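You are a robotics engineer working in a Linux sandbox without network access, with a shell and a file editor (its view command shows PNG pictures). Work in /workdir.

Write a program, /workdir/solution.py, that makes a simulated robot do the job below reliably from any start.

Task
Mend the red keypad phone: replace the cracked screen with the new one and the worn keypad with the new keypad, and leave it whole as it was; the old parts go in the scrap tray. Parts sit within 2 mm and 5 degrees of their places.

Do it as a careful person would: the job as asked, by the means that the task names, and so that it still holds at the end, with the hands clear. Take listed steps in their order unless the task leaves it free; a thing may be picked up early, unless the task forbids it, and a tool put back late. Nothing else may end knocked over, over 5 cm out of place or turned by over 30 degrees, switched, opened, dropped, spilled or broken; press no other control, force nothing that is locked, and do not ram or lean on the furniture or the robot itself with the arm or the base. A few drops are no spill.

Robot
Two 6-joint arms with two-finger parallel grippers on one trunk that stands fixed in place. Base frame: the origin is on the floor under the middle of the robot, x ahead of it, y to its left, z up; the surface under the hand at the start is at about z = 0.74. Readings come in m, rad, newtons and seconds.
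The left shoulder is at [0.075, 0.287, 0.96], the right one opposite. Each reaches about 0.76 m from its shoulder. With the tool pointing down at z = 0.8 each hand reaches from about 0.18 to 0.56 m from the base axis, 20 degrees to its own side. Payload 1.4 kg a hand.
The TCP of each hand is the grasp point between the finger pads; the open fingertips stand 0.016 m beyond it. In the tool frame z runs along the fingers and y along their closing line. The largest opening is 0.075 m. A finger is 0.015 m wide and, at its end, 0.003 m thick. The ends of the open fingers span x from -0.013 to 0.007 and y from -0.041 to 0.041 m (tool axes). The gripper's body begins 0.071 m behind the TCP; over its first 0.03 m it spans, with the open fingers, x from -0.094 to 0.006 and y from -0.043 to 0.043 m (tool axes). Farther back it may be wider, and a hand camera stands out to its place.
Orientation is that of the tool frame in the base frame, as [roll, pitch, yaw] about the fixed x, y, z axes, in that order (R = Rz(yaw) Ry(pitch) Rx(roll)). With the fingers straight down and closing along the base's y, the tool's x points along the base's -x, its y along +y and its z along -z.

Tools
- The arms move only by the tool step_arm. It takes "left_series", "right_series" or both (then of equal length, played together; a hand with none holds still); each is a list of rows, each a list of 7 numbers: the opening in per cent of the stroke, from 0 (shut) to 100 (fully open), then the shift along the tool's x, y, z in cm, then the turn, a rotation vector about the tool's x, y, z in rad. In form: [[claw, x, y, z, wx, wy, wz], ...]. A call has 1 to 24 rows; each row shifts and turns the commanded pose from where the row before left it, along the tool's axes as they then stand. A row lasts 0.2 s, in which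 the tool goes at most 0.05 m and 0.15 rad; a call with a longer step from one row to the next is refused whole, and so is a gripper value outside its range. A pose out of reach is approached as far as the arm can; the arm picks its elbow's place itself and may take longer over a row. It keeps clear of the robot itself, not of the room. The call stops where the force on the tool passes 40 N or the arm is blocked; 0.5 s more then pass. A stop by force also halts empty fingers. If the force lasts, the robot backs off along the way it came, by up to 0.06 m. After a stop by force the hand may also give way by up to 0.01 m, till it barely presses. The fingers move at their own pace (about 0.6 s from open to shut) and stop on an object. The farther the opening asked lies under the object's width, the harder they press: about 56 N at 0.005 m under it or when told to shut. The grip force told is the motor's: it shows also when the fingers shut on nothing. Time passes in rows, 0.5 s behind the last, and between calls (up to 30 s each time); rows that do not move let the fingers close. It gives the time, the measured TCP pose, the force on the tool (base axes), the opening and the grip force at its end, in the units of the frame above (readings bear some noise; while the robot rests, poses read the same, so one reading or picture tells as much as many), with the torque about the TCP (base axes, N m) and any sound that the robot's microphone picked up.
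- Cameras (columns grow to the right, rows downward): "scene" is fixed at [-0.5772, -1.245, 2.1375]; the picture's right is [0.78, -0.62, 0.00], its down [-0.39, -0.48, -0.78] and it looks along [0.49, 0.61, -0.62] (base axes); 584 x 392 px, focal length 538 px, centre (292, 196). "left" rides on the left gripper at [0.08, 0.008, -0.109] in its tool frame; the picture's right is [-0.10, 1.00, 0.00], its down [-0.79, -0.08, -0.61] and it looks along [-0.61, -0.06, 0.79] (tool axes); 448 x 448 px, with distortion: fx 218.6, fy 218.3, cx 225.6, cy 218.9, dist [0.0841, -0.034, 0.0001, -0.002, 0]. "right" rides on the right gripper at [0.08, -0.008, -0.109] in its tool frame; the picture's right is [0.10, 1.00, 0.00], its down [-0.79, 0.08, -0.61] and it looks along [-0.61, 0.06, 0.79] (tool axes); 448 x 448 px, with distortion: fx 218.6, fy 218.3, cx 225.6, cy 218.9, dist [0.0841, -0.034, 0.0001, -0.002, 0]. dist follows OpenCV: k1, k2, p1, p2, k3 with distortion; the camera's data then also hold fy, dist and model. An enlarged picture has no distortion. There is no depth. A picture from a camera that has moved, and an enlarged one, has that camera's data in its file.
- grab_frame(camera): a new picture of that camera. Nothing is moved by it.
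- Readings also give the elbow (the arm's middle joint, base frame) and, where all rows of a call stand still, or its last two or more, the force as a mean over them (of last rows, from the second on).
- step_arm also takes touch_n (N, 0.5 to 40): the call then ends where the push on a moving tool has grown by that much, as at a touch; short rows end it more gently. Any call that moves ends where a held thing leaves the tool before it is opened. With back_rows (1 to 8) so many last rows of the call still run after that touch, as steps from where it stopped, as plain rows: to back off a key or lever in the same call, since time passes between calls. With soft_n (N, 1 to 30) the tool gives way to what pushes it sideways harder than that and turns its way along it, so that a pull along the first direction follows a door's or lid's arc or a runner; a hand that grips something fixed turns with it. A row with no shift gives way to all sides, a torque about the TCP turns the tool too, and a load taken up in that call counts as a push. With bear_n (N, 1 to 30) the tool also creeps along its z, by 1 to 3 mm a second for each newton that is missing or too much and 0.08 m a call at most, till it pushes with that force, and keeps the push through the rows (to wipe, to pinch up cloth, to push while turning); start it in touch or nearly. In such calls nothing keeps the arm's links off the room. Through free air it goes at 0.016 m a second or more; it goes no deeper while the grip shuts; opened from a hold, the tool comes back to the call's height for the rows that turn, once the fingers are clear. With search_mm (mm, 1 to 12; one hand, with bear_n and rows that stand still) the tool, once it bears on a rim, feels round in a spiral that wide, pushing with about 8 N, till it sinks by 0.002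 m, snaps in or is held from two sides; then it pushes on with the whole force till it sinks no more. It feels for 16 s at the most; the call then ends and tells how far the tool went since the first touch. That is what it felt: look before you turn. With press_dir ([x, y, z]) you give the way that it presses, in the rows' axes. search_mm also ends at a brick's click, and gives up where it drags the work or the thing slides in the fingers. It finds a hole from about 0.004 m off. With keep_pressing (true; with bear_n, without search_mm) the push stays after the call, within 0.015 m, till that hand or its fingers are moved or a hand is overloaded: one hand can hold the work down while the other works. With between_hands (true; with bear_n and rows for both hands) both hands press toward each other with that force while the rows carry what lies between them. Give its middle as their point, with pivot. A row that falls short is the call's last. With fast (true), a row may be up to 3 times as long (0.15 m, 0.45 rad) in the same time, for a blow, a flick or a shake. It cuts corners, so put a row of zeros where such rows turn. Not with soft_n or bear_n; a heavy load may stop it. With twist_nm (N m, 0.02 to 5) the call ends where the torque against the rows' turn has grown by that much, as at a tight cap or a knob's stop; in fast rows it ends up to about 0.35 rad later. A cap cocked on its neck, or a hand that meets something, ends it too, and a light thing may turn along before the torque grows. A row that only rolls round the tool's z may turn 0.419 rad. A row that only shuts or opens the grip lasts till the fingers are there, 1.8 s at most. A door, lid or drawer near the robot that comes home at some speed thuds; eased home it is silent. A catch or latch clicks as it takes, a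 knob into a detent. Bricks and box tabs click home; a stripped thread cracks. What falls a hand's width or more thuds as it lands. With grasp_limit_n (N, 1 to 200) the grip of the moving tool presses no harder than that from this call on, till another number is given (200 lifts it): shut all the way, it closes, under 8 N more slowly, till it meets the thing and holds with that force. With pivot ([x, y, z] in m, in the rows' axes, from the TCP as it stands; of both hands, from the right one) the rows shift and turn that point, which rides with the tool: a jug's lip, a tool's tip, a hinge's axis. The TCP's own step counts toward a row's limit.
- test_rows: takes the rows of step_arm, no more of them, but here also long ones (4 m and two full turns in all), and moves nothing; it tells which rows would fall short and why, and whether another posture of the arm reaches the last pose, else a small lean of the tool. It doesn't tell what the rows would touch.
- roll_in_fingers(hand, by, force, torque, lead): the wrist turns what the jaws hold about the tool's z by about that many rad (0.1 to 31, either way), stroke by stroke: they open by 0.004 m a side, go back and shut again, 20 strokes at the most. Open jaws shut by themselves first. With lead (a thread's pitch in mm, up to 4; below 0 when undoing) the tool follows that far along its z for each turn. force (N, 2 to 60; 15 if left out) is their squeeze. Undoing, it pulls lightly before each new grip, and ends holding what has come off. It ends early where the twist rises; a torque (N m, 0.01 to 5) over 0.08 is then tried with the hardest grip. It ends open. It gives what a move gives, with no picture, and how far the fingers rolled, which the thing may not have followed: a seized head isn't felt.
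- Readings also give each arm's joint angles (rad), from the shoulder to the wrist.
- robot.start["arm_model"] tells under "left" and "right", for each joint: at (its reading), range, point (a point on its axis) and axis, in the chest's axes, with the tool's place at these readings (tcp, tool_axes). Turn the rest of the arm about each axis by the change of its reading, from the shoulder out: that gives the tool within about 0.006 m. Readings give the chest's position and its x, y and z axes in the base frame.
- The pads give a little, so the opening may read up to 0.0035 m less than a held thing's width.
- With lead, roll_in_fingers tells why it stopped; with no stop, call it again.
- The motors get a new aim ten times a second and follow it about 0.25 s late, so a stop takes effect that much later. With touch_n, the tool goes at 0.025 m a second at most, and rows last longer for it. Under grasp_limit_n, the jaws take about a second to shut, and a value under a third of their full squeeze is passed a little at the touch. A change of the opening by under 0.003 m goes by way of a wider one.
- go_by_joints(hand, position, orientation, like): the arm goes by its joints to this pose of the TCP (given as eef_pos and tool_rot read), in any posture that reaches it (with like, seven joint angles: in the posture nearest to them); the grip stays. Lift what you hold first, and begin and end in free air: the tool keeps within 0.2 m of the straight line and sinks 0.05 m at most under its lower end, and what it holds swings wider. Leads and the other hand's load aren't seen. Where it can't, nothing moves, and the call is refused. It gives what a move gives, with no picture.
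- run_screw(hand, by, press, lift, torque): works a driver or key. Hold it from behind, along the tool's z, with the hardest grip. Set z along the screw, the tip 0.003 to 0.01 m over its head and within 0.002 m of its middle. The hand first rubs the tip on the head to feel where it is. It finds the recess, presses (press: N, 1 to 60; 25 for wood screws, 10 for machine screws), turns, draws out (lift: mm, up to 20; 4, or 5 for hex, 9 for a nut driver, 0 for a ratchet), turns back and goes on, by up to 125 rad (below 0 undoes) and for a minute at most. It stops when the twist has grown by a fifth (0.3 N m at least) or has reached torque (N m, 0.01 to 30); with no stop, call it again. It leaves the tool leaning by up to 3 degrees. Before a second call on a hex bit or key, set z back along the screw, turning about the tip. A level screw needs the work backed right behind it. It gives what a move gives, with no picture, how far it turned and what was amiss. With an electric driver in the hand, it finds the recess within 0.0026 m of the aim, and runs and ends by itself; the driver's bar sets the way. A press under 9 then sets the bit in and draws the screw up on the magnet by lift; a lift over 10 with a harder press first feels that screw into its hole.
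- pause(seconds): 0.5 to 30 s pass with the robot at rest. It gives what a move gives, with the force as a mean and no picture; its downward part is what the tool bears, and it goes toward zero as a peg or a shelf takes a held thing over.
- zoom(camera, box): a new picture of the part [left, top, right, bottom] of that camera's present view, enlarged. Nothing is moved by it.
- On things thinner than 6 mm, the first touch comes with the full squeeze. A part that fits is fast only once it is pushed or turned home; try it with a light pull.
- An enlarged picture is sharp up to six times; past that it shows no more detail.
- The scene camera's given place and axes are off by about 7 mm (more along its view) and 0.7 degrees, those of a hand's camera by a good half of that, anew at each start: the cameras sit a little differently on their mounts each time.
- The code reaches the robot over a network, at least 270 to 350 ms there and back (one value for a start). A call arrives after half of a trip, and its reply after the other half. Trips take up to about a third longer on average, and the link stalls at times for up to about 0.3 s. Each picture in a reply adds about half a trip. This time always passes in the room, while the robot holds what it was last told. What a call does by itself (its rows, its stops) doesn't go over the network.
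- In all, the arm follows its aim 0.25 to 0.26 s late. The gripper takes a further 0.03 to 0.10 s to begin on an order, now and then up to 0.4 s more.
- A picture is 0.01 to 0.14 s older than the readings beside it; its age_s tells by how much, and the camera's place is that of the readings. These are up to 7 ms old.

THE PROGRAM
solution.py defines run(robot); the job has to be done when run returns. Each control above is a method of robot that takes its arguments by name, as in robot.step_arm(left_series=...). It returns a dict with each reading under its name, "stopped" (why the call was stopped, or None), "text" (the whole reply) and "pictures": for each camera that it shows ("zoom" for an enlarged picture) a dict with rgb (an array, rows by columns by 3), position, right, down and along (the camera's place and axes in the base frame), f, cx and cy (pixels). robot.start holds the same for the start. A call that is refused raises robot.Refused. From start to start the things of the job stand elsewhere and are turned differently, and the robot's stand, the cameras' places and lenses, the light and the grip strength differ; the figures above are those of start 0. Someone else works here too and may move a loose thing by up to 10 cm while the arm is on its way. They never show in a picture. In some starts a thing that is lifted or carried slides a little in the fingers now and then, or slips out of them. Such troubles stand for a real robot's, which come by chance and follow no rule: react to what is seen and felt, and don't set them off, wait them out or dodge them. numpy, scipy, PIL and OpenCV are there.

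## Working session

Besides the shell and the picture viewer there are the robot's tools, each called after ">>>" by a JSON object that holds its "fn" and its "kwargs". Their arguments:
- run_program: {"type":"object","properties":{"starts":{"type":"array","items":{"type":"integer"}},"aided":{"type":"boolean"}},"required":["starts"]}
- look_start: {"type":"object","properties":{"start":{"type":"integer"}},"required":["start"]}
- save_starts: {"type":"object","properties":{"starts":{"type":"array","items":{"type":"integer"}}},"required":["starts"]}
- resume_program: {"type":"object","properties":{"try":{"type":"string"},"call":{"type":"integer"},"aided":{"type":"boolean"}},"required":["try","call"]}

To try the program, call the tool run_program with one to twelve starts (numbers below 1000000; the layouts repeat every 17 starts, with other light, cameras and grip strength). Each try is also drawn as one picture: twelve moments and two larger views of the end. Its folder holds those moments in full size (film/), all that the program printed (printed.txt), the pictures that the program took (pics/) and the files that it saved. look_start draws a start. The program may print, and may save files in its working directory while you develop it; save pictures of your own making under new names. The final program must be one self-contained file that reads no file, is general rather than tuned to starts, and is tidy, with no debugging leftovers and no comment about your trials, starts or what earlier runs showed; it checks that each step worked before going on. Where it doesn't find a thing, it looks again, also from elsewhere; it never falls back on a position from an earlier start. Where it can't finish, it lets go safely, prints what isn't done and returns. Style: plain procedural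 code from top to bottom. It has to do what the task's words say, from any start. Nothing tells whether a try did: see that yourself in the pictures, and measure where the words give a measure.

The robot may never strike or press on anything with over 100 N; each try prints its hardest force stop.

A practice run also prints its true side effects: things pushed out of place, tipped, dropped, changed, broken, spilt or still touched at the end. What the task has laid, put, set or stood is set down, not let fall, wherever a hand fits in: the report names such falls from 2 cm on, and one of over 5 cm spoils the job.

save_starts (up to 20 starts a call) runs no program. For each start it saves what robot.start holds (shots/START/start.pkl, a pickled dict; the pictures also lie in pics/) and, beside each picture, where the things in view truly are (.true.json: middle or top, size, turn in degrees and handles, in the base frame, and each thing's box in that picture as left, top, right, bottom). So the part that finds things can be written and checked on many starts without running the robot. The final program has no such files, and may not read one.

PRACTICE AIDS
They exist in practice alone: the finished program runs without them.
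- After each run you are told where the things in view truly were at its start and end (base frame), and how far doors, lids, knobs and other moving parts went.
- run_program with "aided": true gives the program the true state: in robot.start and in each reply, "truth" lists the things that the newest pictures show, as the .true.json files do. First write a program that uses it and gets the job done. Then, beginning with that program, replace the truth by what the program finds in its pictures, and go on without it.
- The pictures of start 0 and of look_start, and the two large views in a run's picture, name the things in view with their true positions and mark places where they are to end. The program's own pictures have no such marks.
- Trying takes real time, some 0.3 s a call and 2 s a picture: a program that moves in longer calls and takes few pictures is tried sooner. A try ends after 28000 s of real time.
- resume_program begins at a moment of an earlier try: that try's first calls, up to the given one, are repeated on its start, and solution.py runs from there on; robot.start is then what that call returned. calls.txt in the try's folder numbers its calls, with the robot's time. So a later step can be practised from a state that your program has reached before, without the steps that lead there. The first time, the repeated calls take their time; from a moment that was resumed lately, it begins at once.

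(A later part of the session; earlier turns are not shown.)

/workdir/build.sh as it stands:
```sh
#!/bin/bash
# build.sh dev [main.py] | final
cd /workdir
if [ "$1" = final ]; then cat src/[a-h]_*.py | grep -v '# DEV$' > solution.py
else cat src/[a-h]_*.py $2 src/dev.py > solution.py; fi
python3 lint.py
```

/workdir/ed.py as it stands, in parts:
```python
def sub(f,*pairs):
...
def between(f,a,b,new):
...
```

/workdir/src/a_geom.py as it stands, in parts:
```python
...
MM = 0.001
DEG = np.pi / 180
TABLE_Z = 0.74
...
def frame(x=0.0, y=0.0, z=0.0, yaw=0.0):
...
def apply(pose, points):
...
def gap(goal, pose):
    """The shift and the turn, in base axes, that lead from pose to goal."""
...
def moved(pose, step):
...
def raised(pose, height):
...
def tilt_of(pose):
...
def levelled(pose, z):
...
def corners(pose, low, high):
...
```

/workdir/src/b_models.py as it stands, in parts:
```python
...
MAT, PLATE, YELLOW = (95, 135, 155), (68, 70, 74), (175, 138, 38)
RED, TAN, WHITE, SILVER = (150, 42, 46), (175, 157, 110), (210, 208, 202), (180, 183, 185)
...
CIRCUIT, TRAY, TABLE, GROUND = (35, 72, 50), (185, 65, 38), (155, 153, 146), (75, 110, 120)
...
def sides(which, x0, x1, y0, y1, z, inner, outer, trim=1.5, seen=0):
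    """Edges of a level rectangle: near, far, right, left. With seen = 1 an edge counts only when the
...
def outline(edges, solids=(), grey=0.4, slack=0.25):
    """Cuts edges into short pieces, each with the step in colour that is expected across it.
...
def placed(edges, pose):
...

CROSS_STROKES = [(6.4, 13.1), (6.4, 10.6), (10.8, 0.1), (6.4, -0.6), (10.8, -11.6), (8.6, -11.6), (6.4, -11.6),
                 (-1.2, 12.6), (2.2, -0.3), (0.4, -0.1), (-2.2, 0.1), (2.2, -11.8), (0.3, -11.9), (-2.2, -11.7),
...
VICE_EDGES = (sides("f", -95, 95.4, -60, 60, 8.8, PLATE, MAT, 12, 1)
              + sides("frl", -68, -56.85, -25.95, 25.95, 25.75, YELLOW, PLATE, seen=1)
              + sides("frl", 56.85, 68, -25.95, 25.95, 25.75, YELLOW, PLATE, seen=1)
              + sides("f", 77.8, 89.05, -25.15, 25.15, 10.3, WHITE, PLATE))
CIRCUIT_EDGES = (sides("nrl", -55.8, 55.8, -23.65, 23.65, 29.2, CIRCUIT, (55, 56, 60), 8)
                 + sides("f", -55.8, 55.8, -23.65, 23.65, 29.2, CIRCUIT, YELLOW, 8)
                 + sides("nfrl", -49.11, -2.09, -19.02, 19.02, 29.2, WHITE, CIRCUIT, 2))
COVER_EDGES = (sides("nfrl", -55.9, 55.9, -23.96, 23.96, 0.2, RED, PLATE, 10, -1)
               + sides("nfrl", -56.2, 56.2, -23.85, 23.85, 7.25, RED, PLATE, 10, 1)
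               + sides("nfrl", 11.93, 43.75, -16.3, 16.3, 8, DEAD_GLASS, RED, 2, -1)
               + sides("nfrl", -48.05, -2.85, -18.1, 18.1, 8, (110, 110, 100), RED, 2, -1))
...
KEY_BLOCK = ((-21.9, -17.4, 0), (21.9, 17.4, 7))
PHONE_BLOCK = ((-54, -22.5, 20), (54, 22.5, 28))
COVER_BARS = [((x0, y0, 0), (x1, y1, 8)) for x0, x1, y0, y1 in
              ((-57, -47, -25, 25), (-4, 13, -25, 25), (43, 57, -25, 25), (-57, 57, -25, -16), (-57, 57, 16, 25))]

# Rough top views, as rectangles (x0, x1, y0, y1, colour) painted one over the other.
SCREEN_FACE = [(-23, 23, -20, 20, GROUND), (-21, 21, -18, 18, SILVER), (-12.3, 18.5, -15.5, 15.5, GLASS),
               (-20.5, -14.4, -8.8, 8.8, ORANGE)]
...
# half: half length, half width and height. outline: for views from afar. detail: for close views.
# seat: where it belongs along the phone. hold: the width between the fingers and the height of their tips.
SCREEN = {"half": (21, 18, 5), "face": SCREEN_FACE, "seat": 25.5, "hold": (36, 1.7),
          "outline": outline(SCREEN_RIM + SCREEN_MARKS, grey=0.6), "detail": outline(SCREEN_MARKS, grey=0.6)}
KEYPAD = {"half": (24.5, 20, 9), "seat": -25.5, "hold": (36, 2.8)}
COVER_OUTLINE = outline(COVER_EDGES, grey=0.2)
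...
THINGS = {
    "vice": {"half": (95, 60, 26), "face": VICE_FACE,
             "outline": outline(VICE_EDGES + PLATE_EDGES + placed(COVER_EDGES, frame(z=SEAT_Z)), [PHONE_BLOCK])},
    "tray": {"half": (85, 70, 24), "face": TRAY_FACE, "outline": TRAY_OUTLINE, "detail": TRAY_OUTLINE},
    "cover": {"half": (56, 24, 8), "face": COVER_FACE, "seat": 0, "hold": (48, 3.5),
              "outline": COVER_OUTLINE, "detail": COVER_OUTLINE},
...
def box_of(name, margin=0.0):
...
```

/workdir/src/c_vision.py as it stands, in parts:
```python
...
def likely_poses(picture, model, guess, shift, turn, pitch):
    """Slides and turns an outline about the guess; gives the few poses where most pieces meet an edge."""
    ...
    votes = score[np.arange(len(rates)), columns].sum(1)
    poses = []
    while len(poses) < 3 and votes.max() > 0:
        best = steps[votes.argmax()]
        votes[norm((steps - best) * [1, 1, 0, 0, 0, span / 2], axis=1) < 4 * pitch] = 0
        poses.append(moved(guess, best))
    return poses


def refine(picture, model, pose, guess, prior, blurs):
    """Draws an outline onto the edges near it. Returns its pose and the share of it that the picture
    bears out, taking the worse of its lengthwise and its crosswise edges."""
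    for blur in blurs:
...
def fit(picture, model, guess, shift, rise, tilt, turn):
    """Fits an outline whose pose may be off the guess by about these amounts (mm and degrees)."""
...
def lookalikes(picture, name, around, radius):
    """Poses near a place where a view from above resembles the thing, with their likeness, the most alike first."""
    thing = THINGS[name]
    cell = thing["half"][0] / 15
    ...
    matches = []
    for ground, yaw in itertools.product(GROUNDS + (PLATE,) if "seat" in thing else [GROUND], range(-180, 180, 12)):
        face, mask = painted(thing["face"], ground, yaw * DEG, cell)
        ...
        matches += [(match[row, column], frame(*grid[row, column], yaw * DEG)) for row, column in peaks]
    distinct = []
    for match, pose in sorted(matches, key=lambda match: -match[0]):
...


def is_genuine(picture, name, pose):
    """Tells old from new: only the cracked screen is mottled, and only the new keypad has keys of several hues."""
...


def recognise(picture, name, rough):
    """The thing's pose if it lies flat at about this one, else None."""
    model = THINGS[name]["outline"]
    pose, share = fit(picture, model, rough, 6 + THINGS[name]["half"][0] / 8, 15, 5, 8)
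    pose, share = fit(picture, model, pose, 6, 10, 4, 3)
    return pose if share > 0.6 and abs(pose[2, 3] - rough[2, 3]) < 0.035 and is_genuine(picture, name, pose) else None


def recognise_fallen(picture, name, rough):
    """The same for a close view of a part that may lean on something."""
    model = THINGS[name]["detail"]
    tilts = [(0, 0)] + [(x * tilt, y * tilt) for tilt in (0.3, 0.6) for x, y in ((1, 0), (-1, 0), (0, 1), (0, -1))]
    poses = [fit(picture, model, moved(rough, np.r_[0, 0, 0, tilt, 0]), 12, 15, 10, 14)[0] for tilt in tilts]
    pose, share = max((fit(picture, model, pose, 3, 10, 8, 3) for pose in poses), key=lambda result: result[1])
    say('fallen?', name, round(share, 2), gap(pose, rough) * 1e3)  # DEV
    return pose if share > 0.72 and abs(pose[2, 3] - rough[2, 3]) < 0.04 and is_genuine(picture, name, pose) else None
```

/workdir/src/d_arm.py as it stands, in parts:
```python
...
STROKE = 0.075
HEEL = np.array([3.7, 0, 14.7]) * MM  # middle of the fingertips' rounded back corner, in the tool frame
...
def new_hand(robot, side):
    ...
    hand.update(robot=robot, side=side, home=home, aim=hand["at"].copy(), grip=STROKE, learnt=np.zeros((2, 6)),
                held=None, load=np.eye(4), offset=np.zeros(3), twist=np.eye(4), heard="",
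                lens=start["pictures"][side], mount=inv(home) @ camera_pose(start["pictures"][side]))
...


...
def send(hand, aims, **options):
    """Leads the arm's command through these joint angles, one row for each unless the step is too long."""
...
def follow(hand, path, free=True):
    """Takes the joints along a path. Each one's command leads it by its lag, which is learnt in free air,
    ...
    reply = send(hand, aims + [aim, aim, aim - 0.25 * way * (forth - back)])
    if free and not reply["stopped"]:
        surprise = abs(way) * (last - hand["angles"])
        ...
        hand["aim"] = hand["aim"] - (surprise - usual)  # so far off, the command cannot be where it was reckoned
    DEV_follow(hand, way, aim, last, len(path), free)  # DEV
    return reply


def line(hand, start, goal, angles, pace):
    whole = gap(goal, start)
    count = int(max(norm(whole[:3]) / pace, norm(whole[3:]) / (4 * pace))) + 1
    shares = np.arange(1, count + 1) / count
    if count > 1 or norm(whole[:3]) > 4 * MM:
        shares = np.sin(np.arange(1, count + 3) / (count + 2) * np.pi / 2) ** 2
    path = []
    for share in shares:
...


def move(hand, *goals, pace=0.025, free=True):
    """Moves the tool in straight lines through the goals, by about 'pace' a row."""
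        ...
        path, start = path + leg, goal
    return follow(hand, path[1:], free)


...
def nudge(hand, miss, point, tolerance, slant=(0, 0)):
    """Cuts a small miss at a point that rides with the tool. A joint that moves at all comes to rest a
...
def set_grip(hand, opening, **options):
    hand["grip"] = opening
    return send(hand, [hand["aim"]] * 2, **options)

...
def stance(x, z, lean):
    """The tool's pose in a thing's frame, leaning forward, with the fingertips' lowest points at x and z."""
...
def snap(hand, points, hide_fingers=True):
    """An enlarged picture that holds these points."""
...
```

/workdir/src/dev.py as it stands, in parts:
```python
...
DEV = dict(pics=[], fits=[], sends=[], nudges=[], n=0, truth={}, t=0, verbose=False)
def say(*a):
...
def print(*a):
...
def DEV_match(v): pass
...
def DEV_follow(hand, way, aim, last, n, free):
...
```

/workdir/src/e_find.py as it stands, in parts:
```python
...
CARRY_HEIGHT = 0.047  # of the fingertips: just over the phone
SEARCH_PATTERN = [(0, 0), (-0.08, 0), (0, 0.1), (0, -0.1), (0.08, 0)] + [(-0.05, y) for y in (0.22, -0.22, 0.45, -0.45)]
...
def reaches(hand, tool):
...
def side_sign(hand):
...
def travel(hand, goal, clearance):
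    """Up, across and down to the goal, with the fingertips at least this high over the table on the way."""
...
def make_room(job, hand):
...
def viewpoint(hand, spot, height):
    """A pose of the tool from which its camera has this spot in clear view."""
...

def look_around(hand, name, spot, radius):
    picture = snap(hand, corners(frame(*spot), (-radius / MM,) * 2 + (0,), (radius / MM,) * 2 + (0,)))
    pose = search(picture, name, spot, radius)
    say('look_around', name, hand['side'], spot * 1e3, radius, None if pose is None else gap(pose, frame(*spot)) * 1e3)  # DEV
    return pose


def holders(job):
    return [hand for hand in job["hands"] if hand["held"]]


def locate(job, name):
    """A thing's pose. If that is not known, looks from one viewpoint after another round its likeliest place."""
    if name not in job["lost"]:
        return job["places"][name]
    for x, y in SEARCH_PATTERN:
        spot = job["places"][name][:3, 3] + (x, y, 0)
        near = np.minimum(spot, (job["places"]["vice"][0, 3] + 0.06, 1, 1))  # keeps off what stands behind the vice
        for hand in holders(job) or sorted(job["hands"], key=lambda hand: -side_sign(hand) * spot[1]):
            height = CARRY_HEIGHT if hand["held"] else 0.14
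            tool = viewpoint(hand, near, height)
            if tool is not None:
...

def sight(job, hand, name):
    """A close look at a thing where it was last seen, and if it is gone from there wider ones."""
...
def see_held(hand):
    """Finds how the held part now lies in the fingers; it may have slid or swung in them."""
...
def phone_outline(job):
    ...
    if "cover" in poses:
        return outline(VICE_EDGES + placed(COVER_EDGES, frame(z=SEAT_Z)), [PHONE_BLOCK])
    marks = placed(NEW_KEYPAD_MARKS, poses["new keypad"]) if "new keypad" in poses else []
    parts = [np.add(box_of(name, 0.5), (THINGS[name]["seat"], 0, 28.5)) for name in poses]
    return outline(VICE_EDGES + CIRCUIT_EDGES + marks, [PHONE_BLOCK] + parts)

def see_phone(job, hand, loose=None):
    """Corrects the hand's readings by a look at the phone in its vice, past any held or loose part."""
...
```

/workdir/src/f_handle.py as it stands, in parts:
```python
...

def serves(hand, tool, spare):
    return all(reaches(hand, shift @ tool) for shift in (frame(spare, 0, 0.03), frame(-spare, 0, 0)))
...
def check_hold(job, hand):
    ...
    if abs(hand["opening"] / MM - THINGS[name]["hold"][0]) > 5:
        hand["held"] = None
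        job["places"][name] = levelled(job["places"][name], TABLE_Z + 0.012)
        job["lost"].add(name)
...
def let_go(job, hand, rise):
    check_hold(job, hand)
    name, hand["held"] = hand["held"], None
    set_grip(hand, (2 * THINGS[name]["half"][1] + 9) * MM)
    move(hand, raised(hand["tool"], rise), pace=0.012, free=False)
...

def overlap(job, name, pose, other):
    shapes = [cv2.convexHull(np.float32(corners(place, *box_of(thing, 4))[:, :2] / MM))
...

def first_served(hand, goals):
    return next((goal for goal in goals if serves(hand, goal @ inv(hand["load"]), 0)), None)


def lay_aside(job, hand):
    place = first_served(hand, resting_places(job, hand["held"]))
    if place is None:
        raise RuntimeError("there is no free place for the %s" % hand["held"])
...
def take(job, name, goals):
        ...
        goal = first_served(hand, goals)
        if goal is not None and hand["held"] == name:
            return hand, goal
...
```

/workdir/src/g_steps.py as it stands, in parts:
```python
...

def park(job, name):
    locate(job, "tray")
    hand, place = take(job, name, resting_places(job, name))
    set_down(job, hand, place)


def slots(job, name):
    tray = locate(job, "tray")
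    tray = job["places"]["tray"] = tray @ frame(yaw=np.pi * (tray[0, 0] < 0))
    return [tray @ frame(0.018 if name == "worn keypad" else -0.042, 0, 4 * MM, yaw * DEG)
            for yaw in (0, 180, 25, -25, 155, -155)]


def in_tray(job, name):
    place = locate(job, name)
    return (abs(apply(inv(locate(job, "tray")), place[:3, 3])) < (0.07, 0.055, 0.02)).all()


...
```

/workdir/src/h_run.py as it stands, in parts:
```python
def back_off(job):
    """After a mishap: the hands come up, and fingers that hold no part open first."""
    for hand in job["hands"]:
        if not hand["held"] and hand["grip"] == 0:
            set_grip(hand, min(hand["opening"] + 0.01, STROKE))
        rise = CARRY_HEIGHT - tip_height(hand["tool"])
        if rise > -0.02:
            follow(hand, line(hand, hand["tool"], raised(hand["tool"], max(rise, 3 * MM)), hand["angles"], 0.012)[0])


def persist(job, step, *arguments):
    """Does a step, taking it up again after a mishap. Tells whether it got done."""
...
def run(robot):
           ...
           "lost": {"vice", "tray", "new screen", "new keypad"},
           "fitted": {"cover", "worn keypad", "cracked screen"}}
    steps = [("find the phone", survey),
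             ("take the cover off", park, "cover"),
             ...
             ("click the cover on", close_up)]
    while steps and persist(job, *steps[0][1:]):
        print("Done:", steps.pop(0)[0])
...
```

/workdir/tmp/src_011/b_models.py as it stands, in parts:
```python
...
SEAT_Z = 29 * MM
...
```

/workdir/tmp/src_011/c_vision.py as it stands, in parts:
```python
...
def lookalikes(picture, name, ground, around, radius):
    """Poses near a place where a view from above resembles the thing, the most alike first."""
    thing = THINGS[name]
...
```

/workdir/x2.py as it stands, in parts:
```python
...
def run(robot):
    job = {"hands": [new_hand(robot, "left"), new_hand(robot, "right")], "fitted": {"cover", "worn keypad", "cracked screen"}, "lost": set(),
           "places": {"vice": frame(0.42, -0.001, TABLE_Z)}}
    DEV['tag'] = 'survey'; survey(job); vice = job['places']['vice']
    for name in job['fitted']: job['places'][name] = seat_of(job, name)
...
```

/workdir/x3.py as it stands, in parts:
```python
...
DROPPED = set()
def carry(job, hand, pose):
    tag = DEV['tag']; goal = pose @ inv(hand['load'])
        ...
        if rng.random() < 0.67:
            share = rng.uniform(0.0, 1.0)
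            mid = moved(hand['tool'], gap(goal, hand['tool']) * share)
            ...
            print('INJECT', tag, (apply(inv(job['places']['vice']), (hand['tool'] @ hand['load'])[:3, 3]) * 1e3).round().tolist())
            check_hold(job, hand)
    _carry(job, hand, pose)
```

```bash
cd /workdir && cat > e1.py <<'E'
from ed import *
b='src/b_models.py'
sub(b,'''              + sides("frl", -68, -56.85, -25.95, 25.95, 25.75, YELLOW, PLATE, seen=1)
              + sides("frl", 56.85, 68, -25.95, 25.95, 25.75, YELLOW, PLATE, seen=1)
              + sides("f", 77.8, 89.05, -25.15, 25.15, 10.3, WHITE, PLATE))
''','''              + sides("rl", -68, -56.85, -25.95, 25.95, 25.75, YELLOW, PLATE, seen=1)
              + sides("rl", 56.85, 68, -25.95, 25.95, 25.75, YELLOW, PLATE, seen=1)
              + sides("f", 77.8, 89.05, -25.15, 25.15, 10.3, WHITE, PLATE))
JAW_EDGES = [sides("f", 0, x, -25.95, 25.95, 25.75, YELLOW, PLATE, seen=1)[0] for x in (-56.85, 68)]
''',
'''PHONE_BLOCK = ((-54, -22.5, 20), (54, 22.5, 28))
''','''PHONE_BLOCK = ((-54, -22.5, 20), (54, 22.5, 28))
CLOSED_BLOCK = ((-55, -23, 20), (55, 23, 35.5))
VICE_BLOCKS = [((-95, -60, 0), (95, 60, 10)), ((-70, -26, 0), (68, 26, 29))]
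''',
'''# seat: where it belongs along the phone. hold: the width between the fingers and the height of their tips.
SCREEN = {"half": (21, 18, 5), "face": SCREEN_FACE, "seat": 25.5, "hold": (36, 1.7),
''','''# seat: where it belongs along the phone. holds: the usual one, and a crosswise one for where that has no room.
SCREEN = {"half": (21, 18, 5), "face": SCREEN_FACE, "seat": 25.5, "holds": [hold_at(36, 1.7), hold_at(42, 1.7, 90)],
''',
'''"seat": -25.5, "hold": (36, 2.8)}''','''"seat": -25.5, "holds": [hold_at(36, 2.8), hold_at(45, 2.8, 90)]}''',
'''placed(COVER_EDGES, frame(z=SEAT_Z)), [PHONE_BLOCK])},''','''placed(COVER_EDGES[1:], frame(z=SEAT_Z)), [CLOSED_BLOCK])},''',
''' "seat": 0, "hold": (48, 3.5),''',''' "seat": 0, "holds": [hold_at(48, 3.5), hold_at(15, 2.5, 90, 4.5)],''',
'''CROSS_STROKES = [''','''def hold_at(width, height, turn=0, x=0):
    """A way to hold a part: where the middle between the fingertips goes, and the part's width there."""
    return {"pose": frame(x * MM, 0, height * MM, turn * DEG), "width": width * MM, "crosswise": turn != 0}


CROSS_STROKES = [''')
c='src/c_vision.py'
sub(c,'GROUNDS + (PLATE,) if "seat" in thing else [GROUND], range','GROUNDS if "seat" in thing else [GROUND], range',
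'resembles the thing, with their likeness, the most','resembles the thing, the most')
between(c,'    distinct = []','def is_genuine','''    poses = []
    for _, pose in sorted(matches, key=lambda match: -match[0]):
        if all(norm(gap(pose, other) / ([8 * cell * MM] * 3 + [0.6] * 3)) > 1 for other in poses):
            poses.append(pose)
            DEV_match(_)  # DEV
            if len(poses) == 8:
                break
    return poses


''')
between(c,'def recognise(',None,'''def recognise(picture, name, rough):
    """The pose of a thing that lies flat at about this one, and the share of its outline that is seen."""
    model = THINGS[name]["outline"]
    pose, share = fit(picture, model, rough, 6 + THINGS[name]["half"][0] / 8, 15, 5, 8)
    pose, share = fit(picture, model, pose, 6, 10, 4, 3)
    return pose, share * (abs(pose[2, 3] - rough[2, 3]) < 0.035 and is_genuine(picture, name, pose))


def recognise_fallen(picture, name, rough):
    """The same in a close view of a part that may lean on something."""
    model = THINGS[name]["detail"]
    tilts = [(0, 0)] + [(x * tilt, y * tilt) for tilt in (0.3, 0.6) for x, y in ((1, 0), (-1, 0), (0, 1), (0, -1))]
    poses = [fit(picture, model, moved(rough, np.r_[0, 0, 0, tilt, 0]), 12, 15, 10, 14)[0] for tilt in tilts]
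    pose, share = max((fit(picture, model, pose, 3, 10, 8, 3) for pose in poses), key=lambda result: result[1])
    say('fallen?', name, round(share, 2), gap(pose, rough) * 1e3)  # DEV
    return pose, share * (abs(pose[2, 3] - rough[2, 3]) < 0.035 and is_genuine(picture, name, pose))


''')
d='src/d_arm.py'
sub(d,'held=None, load=np.eye(4), offset=np.zeros(3), twist=np.eye(4), heard="",','held=None, hold=None, load=np.eye(4), offset=np.zeros(3), twist=np.eye(4), heard="",')
between(d,'''    if free and not reply["stopped"]:''','def line(','''    DEV_follow(hand, way, aim, last, len(path), free)  # DEV
    if free and reply["stopped"]:
        raise RuntimeError("the %s hand was stopped: %s" % (hand["side"], reply["stopped"]))
    if free:
        surprise = abs(way) * (last - hand["angles"])
        hand["learnt"] = np.clip(hand["learnt"] + 0.5 * surprise.clip(-0.015, 0.015) * [way < 0, way > 0], -0.03, 0.03)
        # More than this is no lag: the command is not where it was reckoned to be.
        hand["aim"] = hand["aim"] - (surprise - surprise.clip(-0.05, 0.05))


''')
sub(d,'    return follow(hand, path[1:], free)','    follow(hand, path[1:], free)','    return send(hand, [hand["aim"]] * 2, **options)','    send(hand, [hand["aim"]] * 2, **options)')
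e='src/e_find.py'
between(e,'def look_around','def holders','''def look_around(hand, name, spot, radius):
    """A thing's pose if it is to be seen within this radius of a spot, else None."""
    picture = snap(hand, corners(frame(*spot), (-radius / MM,) * 2 + (0,), (radius / MM,) * 2 + (0,)))
    roughs = lookalikes(picture, name, spot, radius)
    for rough in roughs:
        pose, share = recognise(picture, name, rough)
        if share > 0.74:
            say('look_around', name, hand['side'], spot * 1e3, radius, gap(pose, frame(*spot)) * 1e3, round(share, 2))  # DEV
            return pose
    found, best = None, 0.78
    for rough in roughs[:6] if "seat" in THINGS[name] else []:
        pose, share = recognise_fallen(snap(hand, corners(rough, *box_of(name, 12))), name, rough)
        if share > best:
            found, best = pose, share
        if best > 0.9:
            break
    say('look_around', name, hand['side'], spot * 1e3, radius, None if found is None else gap(found, frame(*spot)) * 1e3, 'fallen', round(best, 2))  # DEV
    return found


''')
between(e,'    for x, y in SEARCH_PATTERN:','def sight','''    for height, (x, y) in itertools.product((0.14, 0.08), SEARCH_PATTERN):
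        spot = job["places"][name][:3, 3] + (x, y, 0)
        near = np.minimum(spot, (job["places"]["vice"][0, 3] + 0.06, 1, 1))  # keeps off what stands behind the vice
        height = CARRY_HEIGHT if holders(job) else height
        for hand in holders(job) or sorted(job["hands"], key=lambda hand: -side_sign(hand) * spot[1]):
            tool = viewpoint(hand, near, height)
            if tool is not None:
                make_room(job, hand)
                hand["grip"] = 0 if hand["held"] else STROKE
                travel(hand, tool, min(height, 0.09))
                pose = look_around(hand, name, spot, 0.13 + THINGS[name]["half"][0] * MM)
                if pose is not None:
                    job["places"][name] = pose
                    job["lost"].remove(name)
                    return pose
                break
    raise LookupError("the %s is nowhere to be seen" % name)


''')
sub(e,'return outline(VICE_EDGES + placed(COVER_EDGES, frame(z=SEAT_Z)), [PHONE_BLOCK])','return outline(VICE_EDGES + JAW_EDGES + placed(COVER_EDGES, frame(z=SEAT_Z)), [CLOSED_BLOCK])',
'return outline(VICE_EDGES + CIRCUIT_EDGES','return outline(VICE_EDGES + JAW_EDGES + CIRCUIT_EDGES')
f='src/f_handle.py'
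between(f,'def serves','def carry','''FINGER_ROOM = 8 * MM  # the open fingers stand this far off a part


def serves(hand, tool, nearer=0.0, farther=0.0):
    return all(reaches(hand, shift @ tool) for shift in (frame(farther, 0, 0.03), frame(-nearer, 0, 0)))


def overlap(job, name, pose, other):
    """The area that a part at this pose would share with another thing, seen from above."""
    shapes = [cv2.convexHull(np.float32(corners(place, *box_of(thing, 4))[:, :2] / MM))
              for place, thing in ((pose, name), (job["places"][other], other))]
    return cv2.intersectConvexConvex(*shapes)[0]


def resting_places(job, name):
    """Free places near the vice where a part can lie for a while, those in line with the phone first."""
    spots = [(-10, 107), (-137, 0), (-115, 107)] + [(-10, y) for y in range(140, 381, 60)]
    places = [job["places"]["vice"] @ frame(x * MM, y * MM, 0, yaw * DEG)
              for yaw in (0, 45, -45, 90, -90) for x, y in spots]
    return [place for place in places
            if not any(overlap(job, name, place, other) > 0 for other in job["places"] if other != name)]


def hindrance(job, name, hold):
    """How deep the open fingertips would be in the table or in another thing at this hold."""
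    spots = [(x * MM, side * (hold["width"] / 2 + y * MM), 0) for x in (-9, 0, 9) for y in (2, 7, 13) for side in (1, -1)]
    tips = apply(job["places"][name] @ hold["pose"], spots)
    depths = [-6 * MM, TABLE_Z - tips[:, 2].min()]
    for other in set(job["places"]) - job["lost"] - {name}:
        local = apply(inv(job["places"][other]), tips) / MM
        for low, high in VICE_BLOCKS if other == "vice" else [box_of(other)]:
            over = ((local > low) & (local < high))[:, :2].all(1)
            depths += list((high[2] - local[over, 2]) * MM)
    return max(depths)


def choose_grasp(job, name, goals):
    """The hand, the hold and the most upright grasp that serve where the part lies and at the first goal
    possible, or else at a resting place. The crosswise hold is taken where the usual one has no room."""
    place, resting = job["places"][name], resting_places(job, name)
    hands = sorted(job["hands"], key=lambda hand: -side_sign(hand) * (place + (goals + resting + [0])[0])[1, 3])
    holds = THINGS[name]["holds"]
    say('hindrance', [round(hindrance(job, name, hold) * 1e3, 1) for hold in holds], job['blocked'])  # DEV
    if job["blocked"] or hindrance(job, name, holds[0]) > hindrance(job, name, holds[1]) + 5 * MM:
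        holds = holds[::-1]
    for hold in holds:
        options = [(hand, hold["pose"] @ frame(yaw=yaw) @ stance(np.copysign(3 * MM, -lean - 1), 0, lean * DEG),
                    0.01 if lean > 30 else 0.022) for lean in LEANS for yaw in (0, np.pi) for hand in hands]
        options = [(hand, grasp, spare) for hand, grasp, spare in options if serves(hand, place @ grasp, 0.01, spare)]
        for goal, (hand, grasp, spare) in itertools.product(resting if hold["crosswise"] else goals + resting, options):
            if serves(hand, goal @ grasp, 0.01, spare):
                say('choose', name, hand['side'], hold['crosswise'], round(180 - tilt_of(grasp) / DEG), [g is goal for g in goals + resting].index(True))  # DEV
                return hand, hold, grasp
    raise RuntimeError("no hand can take the %s from where it lies" % name)


def check_hold(job, hand):
    name = hand["held"]
    job["places"][name] = hand["tool"] @ hand["load"]
    if abs(hand["opening"] - hand["hold"]["width"]) > 5 * MM:
        hand["held"] = None
        job["places"][name] = levelled(job["places"][name], TABLE_Z + 0.012)
        job["lost"].add(name)
        raise RuntimeError("the %s is not in the fingers" % name)


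def approach(job, hand, name, grasp):
    """Brings the open fingers round a part, with a new look at it after every move."""
    heel = frame(*HEEL)
    tolerance = np.array([1.8 * MM, 1.5 * MM, 0.8 * MM, 1.2 * DEG, 3 * DEG, 2 * DEG])
    make_room(job, hand)
    hand["grip"] = hand["hold"]["width"] + 2 * FINGER_ROOM
    travel(hand, raised(job["places"][name] @ grasp, 0.03), 0.06)
    if name in job["fitted"]:
        see_phone(job, hand)
    stalls = 0
    for height in [0.014, 0.0005] + [None] * 12:
        before = job["places"][name]
        goal = sight(job, hand, name) @ grasp
        miss = gap(goal @ heel, hand["tool"] @ heel)
        say('   miss', miss * 1e3)  # DEV
        stalls = stalls + 1 if miss[2] < -2.5 * MM and not height else 0
        if norm(gap(job["places"][name], before) / np.repeat([0.02 if height else 0.006, 0.25], 3)) > 1:
            raise RuntimeError("the %s has moved" % name)
        if height:
            move(hand, raised(goal, height), pace=0.012)
        elif (abs(miss) < tolerance).all():
            return
        elif stalls == 3:
            break
        else:
            nudge(hand, miss, apply(hand["tool"], HEEL), tolerance)
            tolerance *= 1.05
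    job["blocked"] = not hand["hold"]["crosswise"]
    hand["learnt"][:] = 0
    raise RuntimeError("the fingers do not get round the %s" % name)


def pick_up(job, name, goals):
    locate(job, name)
    hand, hand["hold"], grasp = choose_grasp(job, name, goals)
    approach(job, hand, name, grasp)
    hand.update(held=name, load=inv(hand["tool"]) @ job["places"][name])
    set_grip(hand, 0, grasp_limit_n=30)
    check_hold(job, hand)
    job["fitted"].discard(name)
    job["blocked"] = False
    move(hand, raised(hand["tool"], 0.016), pace=0.008)
    if tilt_of(job["places"][name]) > 10 * DEG:
        move(hand, levelled(job["places"][name], TABLE_Z + CARRY_HEIGHT) @ inv(hand["load"]), pace=0.012)
    check_hold(job, hand)
    see_held(hand)
    say('picked', name, hand['opening'])  # DEV


''')
sub(f,'FINGER_ROOM = 8 * MM  # the open fingers stand this far off a part\n','FINGER_ROOM = 8 * MM  # the open fingers stand this far off a part\nLEANS = (10, 15, 5, 20, 0, -5, 25, -10, 30, 35, -20, 40, -30)  # of the hand in degrees, the best first\n',
'set_grip(hand, (2 * THINGS[name]["half"][1] + 9) * MM)','set_grip(hand, hand["hold"]["width"] + 2 * FINGER_ROOM)','    name, hand["held"] = hand["held"], None\n','    hand["held"] = None\n',
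'    hand, hand["hold"], grasp = choose_grasp(job, name, goals)\n','    hand, hold, grasp = choose_grasp(job, name, goals)\n    hand["hold"] = hold\n')
s=open(f).read(); i=s.rindex('def overlap'); j=s.index('def first_served'); open(f,'w').write(s[:i]+s[j:])
sub(f,'serves(hand, goal @ inv(hand["load"]), 0)','serves(hand, goal @ inv(hand["load"]))',
'''            locate(job, name)
            hand, grasp = choose_grasp(job, name, goals + resting_places(job, name))
            pick_up(job, hand, name, grasp)
''','''            pick_up(job, name, goals)
''','''hand["held"] == name:''','''hand["held"] == name and not hand["hold"]["crosswise"]:''',
'''def lay_aside(job, hand):
''','''def lay_aside(job, hand):
    check_hold(job, hand)
''')
g='src/g_steps.py'
between(g,'def park','def in_tray','''def park(job, name):
    locate(job, "tray")
    if not holders(job):
        pick_up(job, name, [])
    lay_aside(job, holders(job)[0])


def slots(job, name):
    """Places for an old part in the tray, those clear of the other old part first."""
    tray = locate(job, "tray")
    tray = job["places"]["tray"] = tray @ frame(yaw=np.pi * (tray[0, 0] < 0))
    places = [tray @ frame(x * MM, 0, 4 * MM, yaw * DEG) for x in (18, -42, 45) for yaw in (0, 180, 25, -25, 155, -155)]
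    other = "cracked screen" if name == "worn keypad" else "worn keypad"
    return sorted(places, key=lambda place: overlap(job, name, place, other) // 400)


''')
h='src/h_run.py'
sub(h,'''            follow(hand, line(hand, hand["tool"], raised(hand["tool"], max(rise, 3 * MM)), hand["angles"], 0.012)[0])
''','''            path, _ = line(hand, hand["tool"], raised(hand["tool"], max(rise, 3 * MM)), hand["angles"], 0.012)
            follow(hand, path, free=False)
''','''            back_off(job)
    return False
''','''            back_off(job)
        except LookupError as loss:
            print("Giving up:", loss)
            break
    return False
''','''        check_hold(job, hand)
        lay_aside(job, hand)
''','''        lay_aside(job, hand)
''','''"cracked screen"}}
''','''"cracked screen"},
           "blocked": False}
''')
between(h,'    while steps and',None,'''    undone = []
    while steps:
        title, step, *parts = steps.pop(0)
        if persist(job, step, *parts):
            print("Done:", title)
            continue
        undone.append(title)
        if step is not scrap or parts[0] in job["fitted"]:  # an old part that is out of the phone hinders nothing
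            break
    persist(job, clear_away)
    undone += [title for title, *_ in steps]
    print("Not done: " + ", ".join(undone) if undone else "The phone is mended.")
''')
E
python3 e1.py && ./build.sh dev x3.py && cat > t53.py <<'E'
import glob,re
import collections
cnt=collections.Counter()
for f in glob.glob('runs/01[789]_*/log.txt')+glob.glob('runs/021_*/log.txt'):
    seq=None
    for l in open(f):
        if '] choose' in l: seq=[]
        elif '] picked' in l and seq is not None:
            run=mx=0
            for z in seq[2:]:
                run=run+1 if z<-2.5 else 0; mx=max(mx,run)
            cnt[mx]+=1
            if mx>=2: print(f,seq)
            seq=None
        elif 'miss' in l and seq is not None: seq.append(float(l.split('[')[-1].strip(' ]\n').split()[2]))
print(cnt)
E
python3 t53.py
```

```text
long 197     "cover": {"half": (56, 24, 8), "face
long 915     spots = [(x * MM, side * (hold["widt
runs/018_start7/log.txt [-32.6, -5.6, 2.3, -4.4, -4.3, 3.6, 1.9, -2.0, 3.7, 3.1, -4.2, 0.2]
runs/017_start1/log.txt [-34.9, -11.2, -5.8, -2.9, 1.8, 0.7]
Counter({0: 208, 1: 16, 2: 2})
```

```bash
cd /workdir && cat > e1.py <<'E'
from ed import *
sub('src/g_steps.py',' // 400','')
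sub('src/f_handle.py','''    hands = sorted(job["hands"], key=lambda hand: -side_sign(hand) * (place + (goals + resting + [0])[0])[1, 3])
''','''    leftward = sum(pose[1, 3] for pose in ([place] + goals + resting)[:2])
    hands = sorted(job["hands"], key=lambda hand: -side_sign(hand) * leftward)
''','''    spots = [(x * MM, side * (hold["width"] / 2 + y * MM), 0) for x in (-9, 0, 9) for y in (2, 7, 13) for side in (1, -1)]
    tips = apply(job["places"][name] @ hold["pose"], spots)
''','''    spots = [(x, side * (hold["width"] / MM / 2 + y), 0) for x in (-9, 0, 9) for y in (2, 7, 13) for side in (1, -1)]
    tips = apply(job["places"][name] @ hold["pose"], np.array(spots) * MM)
''')
sub('src/b_models.py',''' "seat": 0, "holds": [hold_at(48, 3.5), hold_at(15, 2.5, 90, 4.5)],
              "outline": COVER_OUTLINE, "detail": COVER_OUTLINE},''',''' "outline": COVER_OUTLINE, "detail": COVER_OUTLINE,
              "seat": 0, "holds": [hold_at(48, 3.5), hold_at(15, 2.5, 90, 4.5)]},''')
sub('x3.py','share = rng.uniform(0.0, 1.0)','share = max(0, rng.uniform(-0.3, 1.0))','< 0.67','< 0.6')
E
python3 e1.py && ./build.sh dev x3.py
```

```text
(no output)
```

>>> {"fn": "run_program", "kwargs": {"starts": [51,52,53,58,60,62], "aided": true}}

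```text
start 51: the program ran to its end; ended at 375 s after 221 calls; force stops 0; side effects: none; picture: runs/022_start51/film.png
truly, at the start (base frame, m): new screen middle [0.494, -0.19, 0.755], turned -90.0 degrees; new keypad middle [0.406, -0.189, 0.757], turned -90.0 degrees; keypad phone body middle [0.405, 0.01, 0.766], turned -90.0 degrees; red front cover middle [0.405, 0.01, 0.773], turned -90.0 degrees; cracked screen middle [0.431, 0.01, 0.772], turned -90.0 degrees; worn keypad middle [0.38, 0.01, 0.773], turned -90.0 degrees; mend scrap top [0.393, 0.292, 0.744], turned -67.0 degrees; scrap tray middle [0.393, 0.292, 0.752], turned -67.0 degrees; phone vice middle [0.405, 0.01, 0.753], turned -90.0 degrees; spares board middle [0.446, -0.189, 0.746], turned -90.0 degrees; green cloth middle [0.665, 0.338, 0.757], its own corners [[0.67, 0.446, 0.741], [0.706, 0.324, 0.748], [0.657, 0.285, 0.783], [0.586, 0.421, 0.741]], 35% lying open; leaflet middle [0.738, 0.004, 0.873], turned -92.0 degrees
truly, at the end (base frame, m): new screen middle [0.43, 0.01, 0.772], turned -90.0 degrees; new keypad middle [0.38, 0.01, 0.773], turned -90.0 degrees; keypad phone body middle [0.405, 0.01, 0.766], turned -90.0 degrees; red front cover middle [0.405, 0.01, 0.773], turned -90.0 degrees; cracked screen middle [0.352, 0.275, 0.746], turned -67.0 degrees; worn keypad middle [0.407, 0.301, 0.748], turned -67.0 degrees; mend scrap top [0.393, 0.292, 0.744], turned -67.0 degrees; scrap tray middle [0.393, 0.292, 0.752], turned -67.0 degrees; spares board middle [0.446, -0.189, 0.746], turned -90.0 degrees; phone vice middle [0.405, 0.01, 0.753], turned -90.0 degrees; green cloth middle [0.665, 0.338, 0.757], its own corners [[0.67, 0.446,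 0.741], [0.706, 0.324, 0.748], [0.657, 0.285, 0.783], [0.586, 0.421, 0.741]], 35% lying open; orange cloth middle [0.669, -0.321, 0.757], its own corners [[0.651, -0.348, 0.741], [0.682, -0.411, 0.741], [0.689, -0.382, 0.767], [0.662, -0.335, 0.8]], 16% lying open
The phone is mended.

start 52: the program ran to its end; ended at 1571 s after 678 calls; force stops 2, the hardest at 40 N; side effects: none; picture: runs/022_start52/film.png
truly, at the start (base frame, m): new screen middle [0.537, -0.276, 0.755], turned -102.0 degrees; new keypad middle [0.451, -0.258, 0.757], turned -102.0 degrees; keypad phone body middle [0.455, -0.04, 0.766], turned -90.0 degrees; red front cover middle [0.455, -0.04, 0.773], turned -90.0 degrees; cracked screen middle [0.48, -0.04, 0.772], turned -90.0 degrees; worn keypad middle [0.429, -0.04, 0.773], turned -90.0 degrees; mend scrap top [0.448, 0.254, 0.744], turned -81.0 degrees; spares board middle [0.49, -0.266, 0.746], turned -102.0 degrees; phone vice middle [0.455, -0.04, 0.753], turned -90.0 degrees; scrap tray middle [0.448, 0.254, 0.752], turned -81.0 degrees
truly, at the end (base frame, m): new screen middle [0.537, -0.276, 0.755], turned -102.0 degrees; new keypad middle [0.451, -0.258, 0.757], turned -102.0 degrees; keypad phone body middle [0.455, -0.04, 0.766], turned -90.0 degrees; red front cover middle [0.446, 0.065, 0.744], turned -90.0 degrees; cracked screen middle [0.481, -0.04, 0.772], turned -90.0 degrees; worn keypad middle [0.424, 0.124, 0.744], turned 93.0 degrees; mend scrap top [0.448, 0.254, 0.744], turned -81.0 degrees; scrap tray middle [0.448, 0.254, 0.752], turned -81.0 degrees; spares board middle [0.49, -0.266, 0.746], turned -102.0 degrees; phone vice middle [0.455, -0.04, 0.753], turned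 -90.0 degrees
INJECT park cover [-6.0, 68.0, 45.0]
Trying again: the cover is not in the fingers
INJECT scrap worn keypad [-26.0, 214.0, 47.0]
Trying again: the worn keypad is not in the fingers
Trying again: the left hand was stopped: stopped in row 10 (left hand): the arm was blocked (forearm on something outside); the commanded pose is now the measured one
Trying again: the left hand was stopped: stopped in row 10 (left hand): the force on the tool passed its limit at 40 N (the readings are from after the stop); the commanded pose is now the measured one
Trying again: the left hand was stopped: stopped in row 11 (left hand): the arm was blocked (forearm on something outside); the commanded pose is now the measured one
Trying again: the left hand was stopped: stopped in row 10 (left hand): the arm was blocked (forearm on something outside); the commanded pose is now the measured one
Trying again: the left hand was stopped: stopped in row 10 (left hand): the arm was blocked (forearm on something outside); the commanded pose is now the measured one
Trying again: the left hand was stopped: stopped in row 10 (left hand): the arm was blocked; the commanded pose is now the measured one
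Trying again: the left hand was stopped: stopped in row 10 (left hand): the force on the tool passed its limit at 40 N (the readings are from after the stop); the commanded pose is now the measured one
Trying again: the fingers do not get round the cracked screen
Trying again: the fingers do not get round the cracked screen
Trying again: the fingers do not get round the cracked screen
Trying again: the cracked screen is not where it was
Trying again: the fingers do not get round the cracked screen
Trying again: the fingers do not get round the cracked screen
Trying again: the fingers do not get round the cracked screen
Trying again: the fingers do not get round the cracked screen
Not done: scrap the worn keypad, scrap the cracked screen, fit the new screen, fit the new keypad, click the cover on

start 53: the program ran to its end; ended at 247 s after 111 calls; force stops 0; side effects: none; picture: runs/022_start53/film.png
truly, at the start (base frame, m): new screen middle [0.462, -0.196, 0.755], turned -59.0 degrees; new keypad middle [0.386, -0.242, 0.757], turned -59.0 degrees; keypad phone body middle [0.455, 0.01, 0.766], turned -90.0 degrees; red front cover middle [0.455, 0.01, 0.773], turned -90.0 degrees; cracked screen middle [0.481, 0.01, 0.772], turned -90.0 degrees; worn keypad middle [0.43, 0.01, 0.773], turned -90.0 degrees; mend scrap top [0.457, 0.285, 0.744], turned -81.0 degrees; phone vice middle [0.455, 0.01, 0.753], turned -90.0 degrees; spares board middle [0.421, -0.221, 0.746], turned -59.0 degrees; scrap tray middle [0.457, 0.285, 0.752], turned -81.0 degrees; leaflet middle [0.695, -0.007, 0.873], turned -88.0 degrees
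truly, at the end (base frame, m): new screen middle [0.462, -0.196, 0.755], turned -59.0 degrees; new keypad middle [0.386, -0.242, 0.757], turned -59.0 degrees; keypad phone body middle [0.455, 0.01, 0.766], turned -90.0 degrees; red front cover middle [0.448, 0.074, 0.753], turned -91.0 degrees; cracked screen middle [0.481, 0.01, 0.772], turned -90.0 degrees; worn keypad middle [0.43, 0.01, 0.773], turned -90.0 degrees; mend scrap top [0.457, 0.285, 0.744], turned -81.0 degrees; spares board middle [0.421, -0.221, 0.746], turned -59.0 degrees; scrap tray middle [0.457, 0.285, 0.752], turned -81.0 degrees; phone vice middle [0.455, 0.01, 0.753], turned -90.0 degrees
INJECT park cover [-5.0, 63.0, 43.0]
Trying again: the cover is not in the fingers
Trying again: the cover is not where it was
Trying again: the cover is not where it was
Trying again: the cover is not where it was
Trying again: the cover is not where it was
Trying again: the cover is not where it was
Trying again: the cover is not where it was
Trying again: the cover is not where it was
Not done: take the cover off, scrap the worn keypad, scrap the cracked screen, fit the new screen, fit the new keypad, click the cover on

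start 58: the program ran to its end; ended at 961 s after 418 calls; force stops 0; side effects: none; picture: runs/022_start58/film.png
truly, at the start (base frame, m): new screen middle [0.443, -0.276, 0.755], turned -76.0 degrees; new keypad middle [0.358, -0.298, 0.757], turned -76.0 degrees; keypad phone body middle [0.455, -0.04, 0.766], turned -90.0 degrees; red front cover middle [0.455, -0.04, 0.773], turned -90.0 degrees; cracked screen middle [0.48, -0.04, 0.772], turned -90.0 degrees; worn keypad middle [0.429, -0.04, 0.773], turned -90.0 degrees; mend scrap top [0.454, 0.24, 0.744], turned -98.0 degrees; spares board middle [0.396, -0.288, 0.746], turned -76.0 degrees; phone vice middle [0.455, -0.04, 0.753], turned -90.0 degrees; scrap tray middle [0.454, 0.24, 0.752], turned -98.0 degrees
truly, at the end (base frame, m): new screen middle [0.481, -0.04, 0.772], turned -90.0 degrees; new keypad middle [0.429, -0.04, 0.773], turned -90.0 degrees; keypad phone body middle [0.455, -0.04, 0.766], turned -90.0 degrees; red front cover middle [0.358, 0.046, 0.744], turned -52.0 degrees; cracked screen middle [0.473, 0.239, 0.746], turned -98.0 degrees; worn keypad middle [0.345, 0.032, 0.752], turned -53.0 degrees; mend scrap top [0.454, 0.24, 0.744], turned -98.0 degrees; spares board middle [0.397, -0.288, 0.746], turned -76.0 degrees; scrap tray middle [0.454, 0.24, 0.752], turned -98.0 degrees; phone vice middle [0.455, -0.04, 0.753], turned -90.0 degrees
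INJECT scrap worn keypad [-28.0, 98.0, 41.0]
Trying again: the worn keypad is not in the fingers
Giving up: the worn keypad is nowhere to be seen
INJECT scrap cracked screen [25.0, -1.0, 46.0]
Trying again: the cracked screen is not in the fingers
INJECT fit_in new screen [18.0, -45.0, 45.0]
Trying again: the new screen is not in the fingers
Trying again: the phone cannot be made out
Trying again: the phone cannot be made out
Trying again: the phone cannot be made out
Trying again: the phone cannot be made out
Trying again: the phone cannot be made out
Trying again: the phone cannot be made out
Trying again: the phone cannot be made out
Trying again: the phone cannot be made out
INJECT clear_away [-96.0, 92.0, 46.0]
Trying again: the cover is not in the fingers
Not done: scrap the worn keypad, click the cover on

start 60: the program ran to its end; ended at 542 s after 289 calls; force stops 0; side effects: none; picture: runs/022_start60/film.png
truly, at the start (base frame, m): new screen middle [0.491, -0.116, 0.755], turned -123.0 degrees; new keypad middle [0.417, -0.069, 0.757], turned -123.0 degrees; keypad phone body middle [0.405, 0.11, 0.766], turned -90.0 degrees; red front cover middle [0.405, 0.11, 0.773], turned -90.0 degrees; cracked screen middle [0.431, 0.11, 0.772], turned -90.0 degrees; worn keypad middle [0.38, 0.11, 0.773], turned -90.0 degrees; mend scrap top [0.398, 0.364, 0.744], turned -93.0 degrees; phone vice middle [0.405, 0.11, 0.753], turned -90.0 degrees; scrap tray middle [0.398, 0.364, 0.752], turned -93.0 degrees; spares board middle [0.45, -0.09, 0.746], turned -123.0 degrees
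truly, at the end (base frame, m): new screen middle [0.431, 0.11, 0.772], turned -90.0 degrees; new keypad middle [0.379, 0.11, 0.773], turned -90.0 degrees; keypad phone body middle [0.405, 0.11, 0.766], turned -90.0 degrees; red front cover middle [0.405, 0.11, 0.773], turned -90.0 degrees; cracked screen middle [0.356, 0.372, 0.746], turned -93.0 degrees; worn keypad middle [0.418, 0.371, 0.748], turned -94.0 degrees; mend scrap top [0.398, 0.369, 0.744], turned -94.0 degrees; scrap tray middle [0.398, 0.369, 0.752], turned -94.0 degrees; phone vice middle [0.405, 0.11, 0.753], turned -90.0 degrees; spares board middle [0.45, -0.09, 0.746], turned -123.0 degrees; orange cloth middle [0.669, -0.221, 0.757], its own corners [[0.652, -0.248, 0.741], [0.682, -0.311, 0.741], [0.689, -0.282, 0.767], [0.662, -0.235, 0.8]], 16% lying open; green cloth middle [0.665, 0.438, 0.757], its own corners [[0.67, 0.546, 0.741], [0.706, 0.424, 0.748], [0.657, 0.385, 0.783], [0.586, 0.521, 0.741]], 35% lying open
INJECT park cover [-10.0, 102.0, 44.0]
Trying again: the cover is not in the fingers
INJECT scrap worn keypad [-26.0, 18.0, 46.0]
Trying again: the worn keypad is not in the fingers
INJECT scrap cracked screen [19.0, 20.0, 43.0]
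Trying again: the cracked screen is not in the fingers
The phone is mended.

start 62: the program ran to its end; ended at 684 s after 345 calls; force stops 0; side effects: none; picture: runs/022_start62/film.png
truly, at the start (base frame, m): new screen middle [0.492, -0.089, 0.755], turned -59.0 degrees; new keypad middle [0.417, -0.133, 0.757], turned -59.0 degrees; keypad phone body middle [0.455, 0.11, 0.766], turned -90.0 degrees; red front cover middle [0.455, 0.11, 0.773], turned -90.0 degrees; cracked screen middle [0.481, 0.11, 0.772], turned -90.0 degrees; worn keypad middle [0.43, 0.11, 0.773], turned -90.0 degrees; mend scrap top [0.441, 0.424, 0.744], turned -90.0 degrees; phone vice middle [0.455, 0.11, 0.753], turned -90.0 degrees; scrap tray middle [0.441, 0.424, 0.752], turned -90.0 degrees; spares board middle [0.451, -0.113, 0.746], turned -59.0 degrees
truly, at the end (base frame, m): new screen middle [0.481, 0.11, 0.772], turned -89.0 degrees; new keypad middle [0.429, 0.11, 0.773], turned -90.0 degrees; keypad phone body middle [0.455, 0.11, 0.766], turned -90.0 degrees; red front cover middle [0.452, 0.194, 0.744], turned -90.0 degrees; cracked screen middle [0.412, 0.377, 0.746], turned -90.0 degrees; worn keypad middle [0.46, 0.423, 0.748], turned -89.0 degrees; mend scrap top [0.441, 0.424, 0.744], turned -90.0 degrees; scrap tray middle [0.441, 0.424, 0.752], turned -90.0 degrees; spares board middle [0.451, -0.113, 0.746], turned -59.0 degrees; phone vice middle [0.455, 0.11, 0.753], turned -90.0 degrees
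INJECT scrap cracked screen [-50.0, 255.0, 44.0]
Trying again: the cracked screen is not in the fingers
INJECT fit_in new screen [31.0, -52.0, 46.0]
Trying again: the new screen is not in the fingers
INJECT fit_in new keypad [-31.0, -244.0, 44.0]
Trying again: the new keypad is not in the fingers
INJECT close_up [-9.0, 82.0, 45.0]
Trying again: the cover is not in the fingers
Trying again: the cover is not where it was
Trying again: the fingers do not get round the cover
Trying again: the cover is not where it was
Trying again: the fingers do not get round the cover
Trying again: the cover is not where it was
Trying again: the fingers do not get round the cover
Trying again: the cover is not where it was
Not done: click the cover on
```

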